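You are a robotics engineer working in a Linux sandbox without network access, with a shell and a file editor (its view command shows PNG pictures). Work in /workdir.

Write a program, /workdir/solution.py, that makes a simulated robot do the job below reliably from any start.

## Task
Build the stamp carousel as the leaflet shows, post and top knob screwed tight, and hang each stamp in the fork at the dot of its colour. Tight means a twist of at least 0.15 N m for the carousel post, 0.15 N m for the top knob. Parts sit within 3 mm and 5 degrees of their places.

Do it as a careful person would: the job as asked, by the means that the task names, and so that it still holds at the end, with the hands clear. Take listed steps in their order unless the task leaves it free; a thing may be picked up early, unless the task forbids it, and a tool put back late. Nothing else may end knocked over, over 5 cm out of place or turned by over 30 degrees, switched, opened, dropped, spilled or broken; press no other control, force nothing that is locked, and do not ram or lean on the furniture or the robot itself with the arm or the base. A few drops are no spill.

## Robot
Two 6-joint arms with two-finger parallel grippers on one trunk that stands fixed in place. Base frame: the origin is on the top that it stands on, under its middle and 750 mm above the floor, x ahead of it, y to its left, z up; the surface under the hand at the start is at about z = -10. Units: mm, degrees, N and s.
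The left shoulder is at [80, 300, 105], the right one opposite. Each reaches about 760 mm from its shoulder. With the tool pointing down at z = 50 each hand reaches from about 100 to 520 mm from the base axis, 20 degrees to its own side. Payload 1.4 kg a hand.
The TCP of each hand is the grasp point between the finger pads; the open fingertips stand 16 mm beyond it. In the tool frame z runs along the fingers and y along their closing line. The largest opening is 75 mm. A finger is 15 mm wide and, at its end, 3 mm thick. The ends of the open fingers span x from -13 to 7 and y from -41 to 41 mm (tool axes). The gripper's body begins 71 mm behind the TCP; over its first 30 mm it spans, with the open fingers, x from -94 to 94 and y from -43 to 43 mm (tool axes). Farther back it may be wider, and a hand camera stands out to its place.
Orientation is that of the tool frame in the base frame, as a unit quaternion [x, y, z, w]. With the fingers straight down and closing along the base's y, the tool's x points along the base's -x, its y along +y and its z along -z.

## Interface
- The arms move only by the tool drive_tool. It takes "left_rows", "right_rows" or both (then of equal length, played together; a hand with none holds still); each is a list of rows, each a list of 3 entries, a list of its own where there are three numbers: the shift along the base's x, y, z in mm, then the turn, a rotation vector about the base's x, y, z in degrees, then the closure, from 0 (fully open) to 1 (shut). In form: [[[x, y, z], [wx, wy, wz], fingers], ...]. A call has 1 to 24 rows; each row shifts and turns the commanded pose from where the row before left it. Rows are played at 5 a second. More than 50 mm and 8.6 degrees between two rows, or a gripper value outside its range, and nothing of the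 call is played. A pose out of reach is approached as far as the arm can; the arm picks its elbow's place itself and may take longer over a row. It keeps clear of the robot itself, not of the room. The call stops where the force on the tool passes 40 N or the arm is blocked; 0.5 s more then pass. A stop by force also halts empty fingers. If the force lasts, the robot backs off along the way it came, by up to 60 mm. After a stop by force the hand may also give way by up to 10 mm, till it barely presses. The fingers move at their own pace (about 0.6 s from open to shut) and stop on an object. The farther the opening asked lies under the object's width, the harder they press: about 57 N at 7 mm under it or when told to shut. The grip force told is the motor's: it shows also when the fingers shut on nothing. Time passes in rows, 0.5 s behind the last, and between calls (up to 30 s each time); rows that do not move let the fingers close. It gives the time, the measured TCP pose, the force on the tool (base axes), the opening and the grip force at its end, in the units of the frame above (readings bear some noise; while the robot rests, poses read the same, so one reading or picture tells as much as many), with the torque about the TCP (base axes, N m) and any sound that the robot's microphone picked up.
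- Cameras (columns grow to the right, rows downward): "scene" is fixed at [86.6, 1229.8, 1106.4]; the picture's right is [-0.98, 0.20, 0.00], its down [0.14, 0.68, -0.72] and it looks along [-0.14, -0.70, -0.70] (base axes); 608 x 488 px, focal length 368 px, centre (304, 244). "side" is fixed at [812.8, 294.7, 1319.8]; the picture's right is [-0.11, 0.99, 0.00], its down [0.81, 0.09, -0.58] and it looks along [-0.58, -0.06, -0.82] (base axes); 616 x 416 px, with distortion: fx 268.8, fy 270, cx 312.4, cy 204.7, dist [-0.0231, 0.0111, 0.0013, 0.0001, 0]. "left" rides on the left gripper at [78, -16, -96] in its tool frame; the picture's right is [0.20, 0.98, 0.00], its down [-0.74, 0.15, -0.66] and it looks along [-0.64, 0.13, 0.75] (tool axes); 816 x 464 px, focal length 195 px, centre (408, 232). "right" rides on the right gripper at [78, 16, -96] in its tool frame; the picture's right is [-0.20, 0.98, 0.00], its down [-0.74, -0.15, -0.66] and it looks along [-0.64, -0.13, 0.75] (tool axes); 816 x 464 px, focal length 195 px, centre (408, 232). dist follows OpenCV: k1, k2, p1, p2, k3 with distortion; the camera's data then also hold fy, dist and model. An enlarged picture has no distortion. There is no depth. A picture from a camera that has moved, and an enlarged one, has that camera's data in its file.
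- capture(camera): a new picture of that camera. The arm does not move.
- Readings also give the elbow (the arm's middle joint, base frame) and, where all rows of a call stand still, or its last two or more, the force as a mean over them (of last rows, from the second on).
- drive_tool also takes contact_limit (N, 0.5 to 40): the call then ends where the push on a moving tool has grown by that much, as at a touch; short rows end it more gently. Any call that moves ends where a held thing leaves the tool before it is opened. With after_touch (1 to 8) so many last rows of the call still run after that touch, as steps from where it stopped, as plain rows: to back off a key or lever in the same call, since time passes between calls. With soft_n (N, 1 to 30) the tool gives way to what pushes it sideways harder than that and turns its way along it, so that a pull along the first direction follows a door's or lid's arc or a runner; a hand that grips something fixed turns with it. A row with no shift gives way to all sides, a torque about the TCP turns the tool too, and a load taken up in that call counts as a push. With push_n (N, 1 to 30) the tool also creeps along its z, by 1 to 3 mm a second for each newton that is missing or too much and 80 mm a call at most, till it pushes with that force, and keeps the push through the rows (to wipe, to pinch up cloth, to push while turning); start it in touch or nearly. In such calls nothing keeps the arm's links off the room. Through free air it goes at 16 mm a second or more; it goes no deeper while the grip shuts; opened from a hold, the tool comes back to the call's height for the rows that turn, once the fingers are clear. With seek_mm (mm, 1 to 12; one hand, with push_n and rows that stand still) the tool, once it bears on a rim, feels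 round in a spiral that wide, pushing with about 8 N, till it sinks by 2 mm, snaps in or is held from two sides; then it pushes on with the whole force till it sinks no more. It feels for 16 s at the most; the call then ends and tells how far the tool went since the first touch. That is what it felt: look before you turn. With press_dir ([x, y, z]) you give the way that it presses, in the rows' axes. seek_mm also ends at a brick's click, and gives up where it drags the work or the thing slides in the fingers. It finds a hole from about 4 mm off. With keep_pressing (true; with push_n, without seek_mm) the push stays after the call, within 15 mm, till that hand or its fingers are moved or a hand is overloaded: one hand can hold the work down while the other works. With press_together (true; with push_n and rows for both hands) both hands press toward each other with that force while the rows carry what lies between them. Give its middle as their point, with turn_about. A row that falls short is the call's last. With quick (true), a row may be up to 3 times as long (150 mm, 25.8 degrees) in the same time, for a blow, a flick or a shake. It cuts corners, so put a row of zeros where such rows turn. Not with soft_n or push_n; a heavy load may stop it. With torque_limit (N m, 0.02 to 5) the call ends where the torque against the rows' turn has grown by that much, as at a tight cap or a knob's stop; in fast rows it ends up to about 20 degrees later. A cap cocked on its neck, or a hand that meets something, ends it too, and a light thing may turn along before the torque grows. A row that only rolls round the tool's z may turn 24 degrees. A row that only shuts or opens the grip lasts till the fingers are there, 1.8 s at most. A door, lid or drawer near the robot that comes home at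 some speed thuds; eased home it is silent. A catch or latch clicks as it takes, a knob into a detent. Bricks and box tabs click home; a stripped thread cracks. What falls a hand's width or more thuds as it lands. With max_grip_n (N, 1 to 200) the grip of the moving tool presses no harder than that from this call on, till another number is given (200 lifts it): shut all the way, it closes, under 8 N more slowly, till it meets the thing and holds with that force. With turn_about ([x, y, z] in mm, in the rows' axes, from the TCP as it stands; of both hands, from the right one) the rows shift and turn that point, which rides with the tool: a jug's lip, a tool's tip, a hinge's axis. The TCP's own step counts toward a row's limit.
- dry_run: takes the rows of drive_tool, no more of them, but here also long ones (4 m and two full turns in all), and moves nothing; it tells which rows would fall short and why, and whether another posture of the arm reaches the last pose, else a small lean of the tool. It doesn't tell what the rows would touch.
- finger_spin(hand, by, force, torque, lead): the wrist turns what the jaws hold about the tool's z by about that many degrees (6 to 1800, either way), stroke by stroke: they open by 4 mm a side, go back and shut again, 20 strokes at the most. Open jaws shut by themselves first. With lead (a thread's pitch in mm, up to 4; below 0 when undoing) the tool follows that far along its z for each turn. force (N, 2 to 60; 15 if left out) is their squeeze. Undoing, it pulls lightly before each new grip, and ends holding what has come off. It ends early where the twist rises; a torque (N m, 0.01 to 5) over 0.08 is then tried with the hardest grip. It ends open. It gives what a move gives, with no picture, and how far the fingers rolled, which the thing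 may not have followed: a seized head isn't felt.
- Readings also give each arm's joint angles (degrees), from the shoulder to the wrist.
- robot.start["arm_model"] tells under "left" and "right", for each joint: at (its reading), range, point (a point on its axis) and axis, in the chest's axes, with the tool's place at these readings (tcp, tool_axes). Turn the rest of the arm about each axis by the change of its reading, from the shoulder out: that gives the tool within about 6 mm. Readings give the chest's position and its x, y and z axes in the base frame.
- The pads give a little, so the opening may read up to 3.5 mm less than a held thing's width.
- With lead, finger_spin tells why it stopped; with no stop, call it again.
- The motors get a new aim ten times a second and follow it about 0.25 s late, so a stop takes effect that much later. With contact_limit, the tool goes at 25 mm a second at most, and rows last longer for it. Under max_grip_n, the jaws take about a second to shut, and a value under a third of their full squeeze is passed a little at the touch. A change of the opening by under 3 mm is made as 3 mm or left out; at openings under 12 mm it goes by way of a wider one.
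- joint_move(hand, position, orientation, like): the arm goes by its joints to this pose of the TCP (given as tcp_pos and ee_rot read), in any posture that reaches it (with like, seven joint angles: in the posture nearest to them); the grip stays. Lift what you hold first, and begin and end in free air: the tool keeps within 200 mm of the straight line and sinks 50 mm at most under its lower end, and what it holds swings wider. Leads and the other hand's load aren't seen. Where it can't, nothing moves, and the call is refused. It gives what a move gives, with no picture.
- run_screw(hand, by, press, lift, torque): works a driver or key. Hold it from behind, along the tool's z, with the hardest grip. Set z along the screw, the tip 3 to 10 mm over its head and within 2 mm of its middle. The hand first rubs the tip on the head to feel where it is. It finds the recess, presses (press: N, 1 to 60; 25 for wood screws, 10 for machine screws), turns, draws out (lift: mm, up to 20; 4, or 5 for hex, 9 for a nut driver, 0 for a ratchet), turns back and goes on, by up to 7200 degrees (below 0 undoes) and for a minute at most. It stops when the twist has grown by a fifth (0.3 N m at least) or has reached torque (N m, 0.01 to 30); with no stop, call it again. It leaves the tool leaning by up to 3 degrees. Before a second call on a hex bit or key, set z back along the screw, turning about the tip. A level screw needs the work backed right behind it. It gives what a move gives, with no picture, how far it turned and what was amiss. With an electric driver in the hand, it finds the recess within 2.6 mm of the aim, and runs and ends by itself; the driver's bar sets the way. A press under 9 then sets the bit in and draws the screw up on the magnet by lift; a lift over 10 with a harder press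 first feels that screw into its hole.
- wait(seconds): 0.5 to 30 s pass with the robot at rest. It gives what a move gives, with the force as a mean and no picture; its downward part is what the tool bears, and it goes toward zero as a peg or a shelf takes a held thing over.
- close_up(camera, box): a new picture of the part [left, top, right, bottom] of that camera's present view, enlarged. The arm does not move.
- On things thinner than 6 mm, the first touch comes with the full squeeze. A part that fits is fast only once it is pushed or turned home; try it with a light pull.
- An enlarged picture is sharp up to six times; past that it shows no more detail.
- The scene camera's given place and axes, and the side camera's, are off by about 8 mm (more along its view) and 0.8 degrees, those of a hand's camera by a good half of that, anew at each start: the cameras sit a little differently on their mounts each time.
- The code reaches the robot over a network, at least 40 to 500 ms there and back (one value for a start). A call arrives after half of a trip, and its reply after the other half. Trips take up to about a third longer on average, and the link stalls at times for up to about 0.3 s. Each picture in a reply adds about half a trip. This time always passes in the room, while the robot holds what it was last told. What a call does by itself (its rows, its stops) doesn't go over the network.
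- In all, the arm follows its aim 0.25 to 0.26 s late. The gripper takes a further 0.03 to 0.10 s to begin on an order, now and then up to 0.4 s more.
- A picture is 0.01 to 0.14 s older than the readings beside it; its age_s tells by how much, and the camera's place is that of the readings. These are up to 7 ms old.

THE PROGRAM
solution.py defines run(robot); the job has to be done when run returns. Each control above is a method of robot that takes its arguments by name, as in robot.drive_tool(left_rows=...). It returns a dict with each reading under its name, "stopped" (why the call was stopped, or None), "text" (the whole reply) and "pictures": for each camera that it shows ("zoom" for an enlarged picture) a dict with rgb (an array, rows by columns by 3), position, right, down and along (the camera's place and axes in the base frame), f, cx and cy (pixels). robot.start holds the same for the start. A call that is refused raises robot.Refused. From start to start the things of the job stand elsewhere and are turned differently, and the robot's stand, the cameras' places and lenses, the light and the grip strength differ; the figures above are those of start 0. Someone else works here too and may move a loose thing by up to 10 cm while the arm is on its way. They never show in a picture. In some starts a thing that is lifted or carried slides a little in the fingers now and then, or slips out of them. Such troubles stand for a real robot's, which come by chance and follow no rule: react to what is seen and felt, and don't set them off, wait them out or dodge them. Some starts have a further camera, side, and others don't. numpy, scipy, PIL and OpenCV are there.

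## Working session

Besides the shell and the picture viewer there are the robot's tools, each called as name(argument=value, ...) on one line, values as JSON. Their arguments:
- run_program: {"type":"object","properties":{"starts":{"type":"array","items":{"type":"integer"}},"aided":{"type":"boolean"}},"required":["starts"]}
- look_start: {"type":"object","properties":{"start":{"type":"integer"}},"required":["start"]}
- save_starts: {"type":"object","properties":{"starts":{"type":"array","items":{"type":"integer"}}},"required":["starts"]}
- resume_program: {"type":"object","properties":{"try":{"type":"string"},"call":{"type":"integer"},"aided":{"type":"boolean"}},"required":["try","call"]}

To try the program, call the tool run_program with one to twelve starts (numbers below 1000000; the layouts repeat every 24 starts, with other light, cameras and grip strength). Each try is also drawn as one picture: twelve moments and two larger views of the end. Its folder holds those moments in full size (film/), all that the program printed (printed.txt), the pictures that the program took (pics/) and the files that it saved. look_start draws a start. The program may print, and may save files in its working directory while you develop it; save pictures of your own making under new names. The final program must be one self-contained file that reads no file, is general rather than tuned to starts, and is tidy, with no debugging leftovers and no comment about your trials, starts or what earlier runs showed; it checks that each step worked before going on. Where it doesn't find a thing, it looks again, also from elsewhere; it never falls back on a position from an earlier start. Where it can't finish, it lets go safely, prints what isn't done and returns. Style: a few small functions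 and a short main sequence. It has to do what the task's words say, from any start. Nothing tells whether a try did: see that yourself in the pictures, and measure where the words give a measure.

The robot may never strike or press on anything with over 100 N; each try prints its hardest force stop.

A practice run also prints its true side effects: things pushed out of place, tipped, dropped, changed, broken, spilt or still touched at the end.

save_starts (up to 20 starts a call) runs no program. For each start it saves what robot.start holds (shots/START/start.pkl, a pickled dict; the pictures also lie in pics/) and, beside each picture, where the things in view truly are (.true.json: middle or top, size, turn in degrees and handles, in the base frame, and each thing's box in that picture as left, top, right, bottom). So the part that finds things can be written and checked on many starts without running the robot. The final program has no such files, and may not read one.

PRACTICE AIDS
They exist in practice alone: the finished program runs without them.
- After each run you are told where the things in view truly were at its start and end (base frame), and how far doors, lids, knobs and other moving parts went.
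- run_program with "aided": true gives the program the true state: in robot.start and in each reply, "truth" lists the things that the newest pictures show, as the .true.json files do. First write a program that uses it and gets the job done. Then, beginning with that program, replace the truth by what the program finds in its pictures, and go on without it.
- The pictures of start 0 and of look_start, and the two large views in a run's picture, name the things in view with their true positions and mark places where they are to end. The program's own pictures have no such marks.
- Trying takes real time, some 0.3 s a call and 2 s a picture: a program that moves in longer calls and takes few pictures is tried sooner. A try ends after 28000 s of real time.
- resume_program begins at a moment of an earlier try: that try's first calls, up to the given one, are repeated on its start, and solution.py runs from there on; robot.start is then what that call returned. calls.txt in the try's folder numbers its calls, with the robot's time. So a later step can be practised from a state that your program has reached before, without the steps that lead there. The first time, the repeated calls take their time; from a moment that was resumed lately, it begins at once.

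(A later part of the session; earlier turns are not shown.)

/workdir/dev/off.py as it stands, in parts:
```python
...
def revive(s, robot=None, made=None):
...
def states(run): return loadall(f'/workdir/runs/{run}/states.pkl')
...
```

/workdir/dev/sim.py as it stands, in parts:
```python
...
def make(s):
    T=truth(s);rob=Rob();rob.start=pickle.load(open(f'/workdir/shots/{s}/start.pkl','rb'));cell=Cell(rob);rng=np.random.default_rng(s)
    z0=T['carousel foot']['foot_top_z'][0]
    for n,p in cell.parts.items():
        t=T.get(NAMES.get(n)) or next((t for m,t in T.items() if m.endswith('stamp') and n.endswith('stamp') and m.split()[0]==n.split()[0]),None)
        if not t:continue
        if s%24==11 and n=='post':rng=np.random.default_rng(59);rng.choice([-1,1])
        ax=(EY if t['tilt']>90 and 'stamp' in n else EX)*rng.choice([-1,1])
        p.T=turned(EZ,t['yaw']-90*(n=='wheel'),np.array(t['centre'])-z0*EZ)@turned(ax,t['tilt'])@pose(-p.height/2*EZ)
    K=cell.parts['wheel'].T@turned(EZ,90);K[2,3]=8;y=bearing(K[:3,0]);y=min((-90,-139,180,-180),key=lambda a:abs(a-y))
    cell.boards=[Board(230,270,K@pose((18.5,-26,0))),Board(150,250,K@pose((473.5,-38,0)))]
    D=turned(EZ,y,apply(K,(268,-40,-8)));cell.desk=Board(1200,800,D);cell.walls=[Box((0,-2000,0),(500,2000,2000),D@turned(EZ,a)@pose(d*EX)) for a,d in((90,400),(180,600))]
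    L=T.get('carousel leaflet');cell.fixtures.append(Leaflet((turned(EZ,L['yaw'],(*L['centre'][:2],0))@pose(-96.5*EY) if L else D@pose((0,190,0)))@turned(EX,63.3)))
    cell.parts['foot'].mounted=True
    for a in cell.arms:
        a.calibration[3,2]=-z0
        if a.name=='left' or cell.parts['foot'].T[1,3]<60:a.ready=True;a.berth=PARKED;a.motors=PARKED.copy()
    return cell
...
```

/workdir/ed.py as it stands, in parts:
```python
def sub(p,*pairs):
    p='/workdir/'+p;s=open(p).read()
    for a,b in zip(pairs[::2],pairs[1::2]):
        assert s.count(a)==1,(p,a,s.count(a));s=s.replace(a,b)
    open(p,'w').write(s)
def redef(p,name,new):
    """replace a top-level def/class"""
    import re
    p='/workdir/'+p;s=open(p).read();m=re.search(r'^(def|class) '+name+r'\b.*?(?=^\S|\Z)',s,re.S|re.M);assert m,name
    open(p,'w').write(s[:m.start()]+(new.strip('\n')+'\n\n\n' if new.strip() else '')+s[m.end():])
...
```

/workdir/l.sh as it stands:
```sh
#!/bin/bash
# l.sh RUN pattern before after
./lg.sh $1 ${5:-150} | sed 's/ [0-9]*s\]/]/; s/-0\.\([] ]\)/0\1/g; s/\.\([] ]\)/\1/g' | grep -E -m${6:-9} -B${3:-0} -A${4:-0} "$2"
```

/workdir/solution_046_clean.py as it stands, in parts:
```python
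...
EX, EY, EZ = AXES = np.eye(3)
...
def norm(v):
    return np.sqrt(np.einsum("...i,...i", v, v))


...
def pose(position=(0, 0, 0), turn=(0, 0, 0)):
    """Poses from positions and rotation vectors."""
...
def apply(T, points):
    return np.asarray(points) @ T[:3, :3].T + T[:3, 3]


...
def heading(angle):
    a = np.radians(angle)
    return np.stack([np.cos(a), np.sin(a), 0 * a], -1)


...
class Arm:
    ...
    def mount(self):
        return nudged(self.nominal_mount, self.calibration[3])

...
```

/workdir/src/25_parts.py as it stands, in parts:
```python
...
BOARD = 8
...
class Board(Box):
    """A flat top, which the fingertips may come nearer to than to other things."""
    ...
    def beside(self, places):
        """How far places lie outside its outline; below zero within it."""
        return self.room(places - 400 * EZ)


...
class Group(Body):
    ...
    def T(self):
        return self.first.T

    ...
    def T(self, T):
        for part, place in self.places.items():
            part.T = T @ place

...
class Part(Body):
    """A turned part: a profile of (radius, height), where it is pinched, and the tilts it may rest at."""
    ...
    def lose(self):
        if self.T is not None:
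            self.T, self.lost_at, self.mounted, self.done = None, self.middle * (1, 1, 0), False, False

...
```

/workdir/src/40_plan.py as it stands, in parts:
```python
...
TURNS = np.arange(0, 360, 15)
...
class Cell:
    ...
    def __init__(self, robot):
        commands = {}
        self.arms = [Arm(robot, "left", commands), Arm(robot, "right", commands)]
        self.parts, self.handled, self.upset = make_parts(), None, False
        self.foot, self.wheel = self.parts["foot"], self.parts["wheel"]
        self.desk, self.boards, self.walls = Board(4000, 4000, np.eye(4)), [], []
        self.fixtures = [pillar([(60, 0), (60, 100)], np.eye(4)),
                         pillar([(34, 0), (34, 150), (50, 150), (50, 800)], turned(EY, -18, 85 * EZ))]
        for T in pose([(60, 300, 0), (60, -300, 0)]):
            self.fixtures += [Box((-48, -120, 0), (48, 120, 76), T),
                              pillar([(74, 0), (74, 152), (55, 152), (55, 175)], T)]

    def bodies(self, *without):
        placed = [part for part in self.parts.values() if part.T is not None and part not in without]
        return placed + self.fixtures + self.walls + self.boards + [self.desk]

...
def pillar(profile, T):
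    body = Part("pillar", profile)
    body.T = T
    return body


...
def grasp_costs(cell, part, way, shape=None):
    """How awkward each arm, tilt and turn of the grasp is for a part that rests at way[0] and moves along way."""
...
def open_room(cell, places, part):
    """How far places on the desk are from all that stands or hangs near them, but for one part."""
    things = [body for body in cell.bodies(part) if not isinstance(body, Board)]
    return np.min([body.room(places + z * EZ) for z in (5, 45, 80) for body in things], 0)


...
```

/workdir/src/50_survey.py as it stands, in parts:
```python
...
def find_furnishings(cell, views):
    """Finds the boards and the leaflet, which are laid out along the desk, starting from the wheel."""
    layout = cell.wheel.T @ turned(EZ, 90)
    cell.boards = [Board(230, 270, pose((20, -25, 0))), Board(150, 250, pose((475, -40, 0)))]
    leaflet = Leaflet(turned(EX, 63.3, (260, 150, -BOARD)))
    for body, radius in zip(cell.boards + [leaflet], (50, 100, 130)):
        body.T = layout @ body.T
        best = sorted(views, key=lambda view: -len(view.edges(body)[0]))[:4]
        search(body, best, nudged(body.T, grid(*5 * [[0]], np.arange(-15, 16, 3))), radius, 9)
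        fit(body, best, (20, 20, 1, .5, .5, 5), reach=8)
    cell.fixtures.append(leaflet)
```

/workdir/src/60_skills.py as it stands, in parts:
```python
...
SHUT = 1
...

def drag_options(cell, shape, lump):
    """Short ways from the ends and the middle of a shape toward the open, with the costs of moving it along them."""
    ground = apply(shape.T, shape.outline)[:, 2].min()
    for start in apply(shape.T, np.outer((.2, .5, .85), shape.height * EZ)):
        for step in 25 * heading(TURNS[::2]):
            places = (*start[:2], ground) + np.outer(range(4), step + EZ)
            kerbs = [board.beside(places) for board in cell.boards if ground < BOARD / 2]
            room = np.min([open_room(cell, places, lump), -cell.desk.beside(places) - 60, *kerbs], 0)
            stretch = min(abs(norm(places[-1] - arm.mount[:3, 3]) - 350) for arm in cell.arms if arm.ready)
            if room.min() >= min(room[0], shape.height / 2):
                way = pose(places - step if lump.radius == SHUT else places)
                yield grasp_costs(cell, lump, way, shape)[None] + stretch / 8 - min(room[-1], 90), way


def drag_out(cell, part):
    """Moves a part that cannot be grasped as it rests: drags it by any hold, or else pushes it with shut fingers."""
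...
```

View /tmp/m.png

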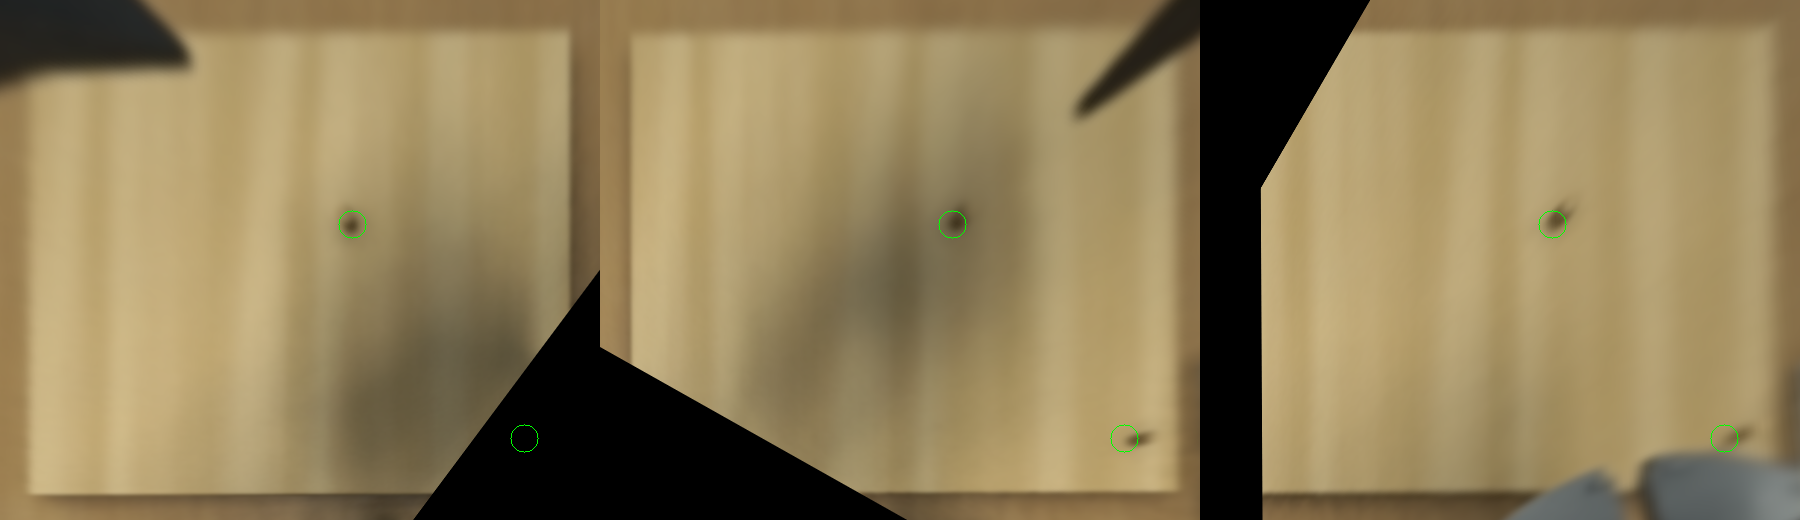

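```bash
cd /workdir; python3 - <<'E'
from ed import *
sub('src/40_plan.py','self.desk, self.boards, self.walls = Board(4000, 4000, np.eye(4)), [], []','self.desk, self.boards, self.pegs, self.walls = Board(4000, 4000, np.eye(4)), [], [], []',
 'things = [body for body in cell.bodies(part) if not isinstance(body, Board)]','things = [body for body in cell.bodies(part) + cell.pegs if not isinstance(body, Board)]')
sub('src/50_survey.py','''    cell.fixtures.append(leaflet)
''','''    cell.fixtures.append(leaflet)
    cell.pegs = [pillar([(4, 0), (4, 12)], T) for T in cell.boards[0].T @ pose([(89, 115, 0), (-18, 26, 0)])]
''')
redef('src/60_skills.py','drag_options','''def drag_options(cell, shape, lump):
    """Short ways from the ends and the middle of a shape toward the open, with the costs of moving it along them."""
    ground = apply(shape.T, shape.outline)[:, 2].min()
    spine = apply(shape.T, np.outer(np.linspace(.05, 1, 7), shape.height * EZ)) * (1, 1, 0) + ground * EZ
    for start, step in product(spine[1::2], 25 * heading(TURNS[::2])):
        places = start + np.outer(range(4), step + EZ)
        kerbs = [board.beside(places) for board in cell.boards if ground < BOARD / 2]
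        room = np.min([open_room(cell, places, lump), -cell.desk.beside(places) - 60, *kerbs], 0)
        if room.min() >= min(room[0], shape.height / 2):
            swept = open_room(cell, np.linspace(spine, spine + 3 * step, 7), lump).min(1)
            snags = swept.min() < min(swept[0], shape.radius)
            stretch = min(abs(norm(places[-1] - arm.mount[:3, 3]) - 350) for arm in cell.arms if arm.ready)
            way = pose(places - step if lump.radius == SHUT else places)
            yield grasp_costs(cell, lump, way, shape)[None] + 100 * snags + stretch / 8 - min(room[-1], 90), way
''')
E
cd dev; sed -i "s|^    cell.parts\['foot'\].mounted=True|    cell.parts['foot'].mounted=True;cell.pegs=[pillar([(4, 0), (4, 12)], T) for T in cell.boards[0].T @ pose([(89, 115, 0), (-18, 26, 0)])]|" sim.py
python3 - <<'E'
from off import *
st=[s for s in states('048_start347') if s[1]==('install','post')][1];cell=revive(st[2]);cell.pegs=[pillar([(4, 0), (4, 12)], T) for T in cell.boards[0].T @ pose([(89, 115, 0), (-18, 26, 0)])]
p=cell.parts['post'];print(cell.pegs[0].T[:3,3],p.T[:3,3],apply(p.T,101*EZ),cell.parts['collar'].T[:3,3]);shape=copy.copy(p);p.lose()
for r in (14,22):
  for c,way in drag_options(cell,shape,Part('x',[(r,0),(r,20)],pinch=9)):print(r,c.min().round(),way[0,:2,3].round(),(way[-1]-way[0])[:2,3].round())
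E
cd ..; ./l.sh 048_start334 "BEGIN install green" 0 4 165 2;  ./l.sh 048_start347 "BEGIN install wheel" 0 22 165 1
```

```text
[560.94 127.6    7.76] [491.86 120.53  16.54] [570.48 183.86  19.44] [521.17 141.7    8.72]
14 -11.0 [508. 134.] [-65.  38.]
14 21.0 [508. 134.] [-65. -38.]
14 -20.0 [508. 134.] [-38. -65.]
14 -26.0 [508. 134.] [  0. -75.]
14 16.0 [508. 134.] [ 38. -65.]
14 inf [533. 154.] [-65.  38.]
14 inf [533. 154.] [-75.   0.]
14 inf [533. 154.] [-65. -38.]
14 inf [533. 154.] [-38. -65.]
14 inf [533. 154.] [  0. -75.]
14 inf [533. 154.] [ 38. -65.]
14 inf [558. 174.] [75.  0.]
14 inf [558. 174.] [-65.  38.]
14 inf [558. 174.] [-75.   0.]
14 inf [558. 174.] [-65. -38.]
14 inf [558. 174.] [-38. -65.]
14 inf [558. 174.] [  0. -75.]
14 inf [558. 174.] [ 38. -65.]
14 inf [558. 174.] [ 65. -38.]
22 -15.0 [508. 134.] [-65.  38.]
22 10.0 [508. 134.] [-65. -38.]
22 -25.0 [508. 134.] [-38. -65.]
22 -31.0 [508. 134.] [  0. -75.]
22 11.0 [508. 134.] [ 38. -65.]
22 inf [533. 154.] [-65.  38.]
22 inf [533. 154.] [-75.   0.]
22 -13.0 [533. 154.] [-65. -38.]
22 -21.0 [533. 154.] [-38. -65.]
22 inf [533. 154.] [  0. -75.]
22 19.0 [533. 154.] [ 38. -65.]
22 inf [558. 174.] [75.  0.]
22 inf [558. 174.] [-65.  38.]
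22 inf [558. 174.] [-75.   0.]
22 inf [558. 174.] [-65. -38.]
22 inf [558. 174.] [-38. -65.]
22 inf [558. 174.] [  0. -75.]
22 inf [558. 174.] [ 38. -65.]
22 inf [558. 174.] [ 65. -38.]
[614] BEGIN install green stamp
[614] grasp set_aside left 8 255 cost 19
[616] #128 refit blue stamp 0.75 at [299.5 119.8 -1 ] lean 0.7 moved [0.4 -2.3 -2.4 -0.5 0.4 0 ] err [-3 0 -1] y-1 t0
[616] #129 refit blue stamp 0.75 at [299.6 119.7 -1.2] lean 0.6 moved [0 0 -0.2 -0.5 -0.3 0 ] err [-3 0 -1] y-1 t0
[617] rock settle [296 125.5 91.6] [-1 0.4 0.3 0 0.2 0 ] [0 -2 0] 39.2
--
[704] BEGIN install green stamp
[704] grasp set_aside left 105 270 cost 84
[706] #147 refit green stamp 0.65 at [173.5 -83.1 14.1] lean 90.8 moved [0.1 -1.2 -0.2 -0.4 -0.7 0.6] err [-4 4 3] y-0 t88
[707] rock settle [150.9 -118.9 57.3] [0.5 1.2 -1.8 0.1 0.1 0.2] [1 -4 1] 40.5
[709] rock settle [145 -127.4 25 ] [-0.7 -0.1 0.1 0 -0.1 -0.1] [2 -7 1] 40.5
[412] BEGIN install wheel
[412] grasp fetch left 24 210 cost 17
[414] rock settle [375.5 117.9 164.9] [0.7 -0.3 0.5 -0.1 -0.2 0 ] [3 0 0] 35.6
[415] #101 refit_stack foot 0.80 at [373.6 115.2 0.2] lean 0.8 moved [-1.9 -0.5 -0.9 0 0 0 ] err [-2 -1 0] y-0 t0
[417] #102 refit wheel 0.86 at [587 247.1 8.6] lean 0.3 moved [1.2 0.5 0.3 -0.1 0.2 0.1] err [-1 -1 1] y0 t0
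[417] #103 refit wheel 0.87 at [587 247.1 8.6] lean 0.3 moved [0 0 0 -0.2 0.2 0 ] err [-1 -1 1] y0 t0
[418] rock settle [572.8 250.5 59.9] [1.2 -1 0.6 0.1 -0.1 -0.1] [6 -1 2] 43.6
[420] rock settle [582.4 248.1 35.7] [-0.6 -0.1 3.2 0 -0.4 0 ] [-6 0 -1] 43.6
[421] rock settle [583.7 248.4 31.2] [0.7 0.1 -1.3 -0.1 0 0 ] [-4 1 -1] 43.6
[424] #104 measure_load wheel 0.83 at [585.8 247.1 32.1] lean 0.6 moved [0.1 0.1 0.1 0 -0.1 0.3] err [0 -1 2] y-0 t0
[425] TEXT drive_tool stopped in row 5 (left hand): the held thing left the tool; the commanded pose is now the measured one
[425] TROUBLE stopped in row 5 (left hand): the held thing left the tool; the commanded pose is now the measured one ['attempt','install','stack_on','fetch','t
[425] BEGIN recover wheel
[437] #105 refit wheel 0.63 at [554.6 206 13.7] lean 3.7 moved [-7.1 1.8 9.7 2.2 -3 5.4] err [0 0 -1] y0 t4
[437] #106 refit wheel 0.33 at [554.8 205.4 13.7] lean 0.3 moved [0.1 -0.6 0 0.1 -0.2 -0.1] err [1 0 -1] y-0 t4
[441] #107 refit_stack foot 0.70 at [374.4 114.2 0.9] lean 0.7 moved [-1.2 1.8 0.9 0.3 0.6 0 ] err [-1 -2 1] y-0 t0
[443] #108 refit_stack foot 0.74 at [374.5 115.7 -0.2] lean 0.7 moved [0.1 1.5 -1.1 -0.1 0 0 ] err [-1 -1 0] y-0 t0
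[443] DONE recover wheel:[547,200,21] y-139 t4
[443] BEGIN install wheel
[443] grasp fetch left 32 150 cost 20
[445] rock settle [371.8 117.5 162.8] [0.3 -0.2 0 0 0.1 0 ] [4 -2 1] 40
[446] #109 refit_stack foot 0.76 at [373.9 115.7 0.6] lean 1 moved [-0.6 0.1 0.7 0 0.4 0 ] err [-2 -1 0] y-0 t0
[448] #110 refit wheel 0.84 at [553.4 204.4 15.4] lean 4.1 moved [-1.3 -1 1.7 2.7 -2.7 0 ] err [-1 -2 1] y-0 t4
```

```bash
cd /workdir && ls && wc -l src/*.py && cat mk.sh && grep -n "def drag_options" -A48 src/*.py
```

```text
__pycache__
dev
ed.py
l.sh
lay.py
lg.sh
lint.py
mk.sh
mont.py
pics
plan.py
pv.py
r.sh
runs
shots
solution.py
solution_035_clean.py
solution_037_clean.py
solution_046_clean.py
src
src_bak22
src_bak25
src_bak28
src_bak31
src_bak34
src_bak35
src_bak37
src_bak43
src_bak46
start0
v.sh
  121 src/10_geom.py
   56 src/15_kin.py
  161 src/20_arm.py
  207 src/25_parts.py
  194 src/30_view.py
  108 src/35_calib.py
  232 src/40_plan.py
   83 src/50_survey.py
  135 src/55_find.py
  243 src/60_skills.py
  170 src/70_build.py
  143 src/80_main.py
 1853 total
#!/bin/bash
cd /workdir; cat "$@" > solution.py; python3 -m py_compile solution.py
src/60_skills.py:162:def drag_options(cell, shape, lump):
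src/60_skills.py-163-    """Short ways from the ends and the middle of a shape toward the open, with the costs of moving it along them."""
src/60_skills.py-164-    ground = apply(shape.T, shape.outline)[:, 2].min()
src/60_skills.py-165-    spine = apply(shape.T, np.outer(np.linspace(.05, 1, 7), shape.height * EZ)) * (1, 1, 0) + ground * EZ
src/60_skills.py-166-    for start, step in product(spine[1::2], 25 * heading(TURNS[::2])):
src/60_skills.py-167-        places = start + np.outer(range(4), step + EZ)
src/60_skills.py-168-        kerbs = [board.beside(places) for board in cell.boards if ground < BOARD / 2]
src/60_skills.py-169-        room = np.min([open_room(cell, places, lump), -cell.desk.beside(places) - 60, *kerbs], 0)
src/60_skills.py-170-        if room.min() >= min(room[0], shape.height / 2):
src/60_skills.py-171-            swept = open_room(cell, np.linspace(spine, spine + 3 * step, 7), lump).min(1)
src/60_skills.py-172-            snags = swept.min() < min(swept[0], shape.radius)
src/60_skills.py-173-            stretch = min(abs(norm(places[-1] - arm.mount[:3, 3]) - 350) for arm in cell.arms if arm.ready)
src/60_skills.py-174-            way = pose(places - step if lump.radius == SHUT else places)
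src/60_skills.py-175-            yield grasp_costs(cell, lump, way, shape)[None] + 100 * snags + stretch / 8 - min(room[-1], 90), way
src/60_skills.py-176-
src/60_skills.py-177-
src/60_skills.py-178-def drag_out(cell, part):
src/60_skills.py-179-    """Moves a part that cannot be grasped as it rests: drags it by any hold, or else pushes it with shut fingers."""
src/60_skills.py-180-    shape = copy.copy(part)
src/60_skills.py-181-    part.lose()
src/60_skills.py-182-    for radius in (14, 22, 31, SHUT):
src/60_skills.py-183-        lump = Part(part.name, [(radius, 0), (radius, 20)], pinch=9)
src/60_skills.py-184-        with suppress(NoWay):
src/60_skills.py-185-            way, arm, tilt, turn = cheapest(cell, *drag_options(cell, shape, lump))
src/60_skills.py-186-            hold, arm.opening = grasp(lump, tilt, turn), lump.width + 12
src/60_skills.py-187-            travel(cell, arm, arm.solve(way[0] @ backed(hold, lump)))
src/60_skills.py-188-            with suppress(Trouble):
src/60_skills.py-189-                expected = shape.middle
src/60_skills.py-190-                refit(cell, arm, shape)
src/60_skills.py-191-                way = pose(shape.middle - expected) @ way
src/60_skills.py-192-            arm.settle(way[0] @ hold, 2.5)
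src/60_skills.py-193-            arm.grip(0, 15)
src/60_skills.py-194-            arm.line(way[-1] @ hold)
src/60_skills.py-195-            lump.T, part.lost_at = way[-1], way[-1, :3, 3]
src/60_skills.py-196-            return release(arm, lump)
src/60_skills.py-197-
src/60_skills.py-198-
src/60_skills.py-199-def set_aside(cell, part, leaving=None):
src/60_skills.py-200-    """Stands a part on a free spot, fit for the grasps of leaving; or at least lays it there more handily."""
src/60_skills.py-201-    try:
src/60_skills.py-202-        T, arm, tilt, turn = cheapest(cell, *aside_options(cell, part, leaving))
src/60_skills.py-203-    except NoWay:
src/60_skills.py-204-        if part is not cell.wheel:
src/60_skills.py-205-            drag_out(cell, part)
src/60_skills.py-206-        raise
src/60_skills.py-207-    pick(cell, arm, part, grasp(part, tilt, turn))
src/60_skills.py-208-    put_down(cell, arm, T)
src/60_skills.py-209-
src/60_skills.py-210-
```

```bash
cd /workdir; cat dev/simall.sh
```

```text
a=("$@"); h=$((${#a[@]}/2)); export OMP_NUM_THREADS=1 OPENBLAS_NUM_THREADS=1
(python3 sim.py ${a[@]:0:$h} > /tmp/a.txt 2>&1 &  python3 sim.py ${a[@]:$h} >/tmp/b.txt 2>&1; wait); cat /tmp/a.txt /tmp/b.txt | sed -E 's/ [a-z@]+:([LR](0|8|16|24|32|-12))?( |$)/ /g; s/ [a-z@]+:([LR](0|8|16|24|32|-12))?( |$)/ /g; s/ [a-z@]+:([LR](0|8|16|24|32|-12))?( |$)/ /g;s/ [a-z@]+:([LR](0|8|16|24|32|-12))?( |$)/ /g;s/ [a-z@]+:([LR](0|8|16|24|32|-12))?( |$)/ /g'
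```

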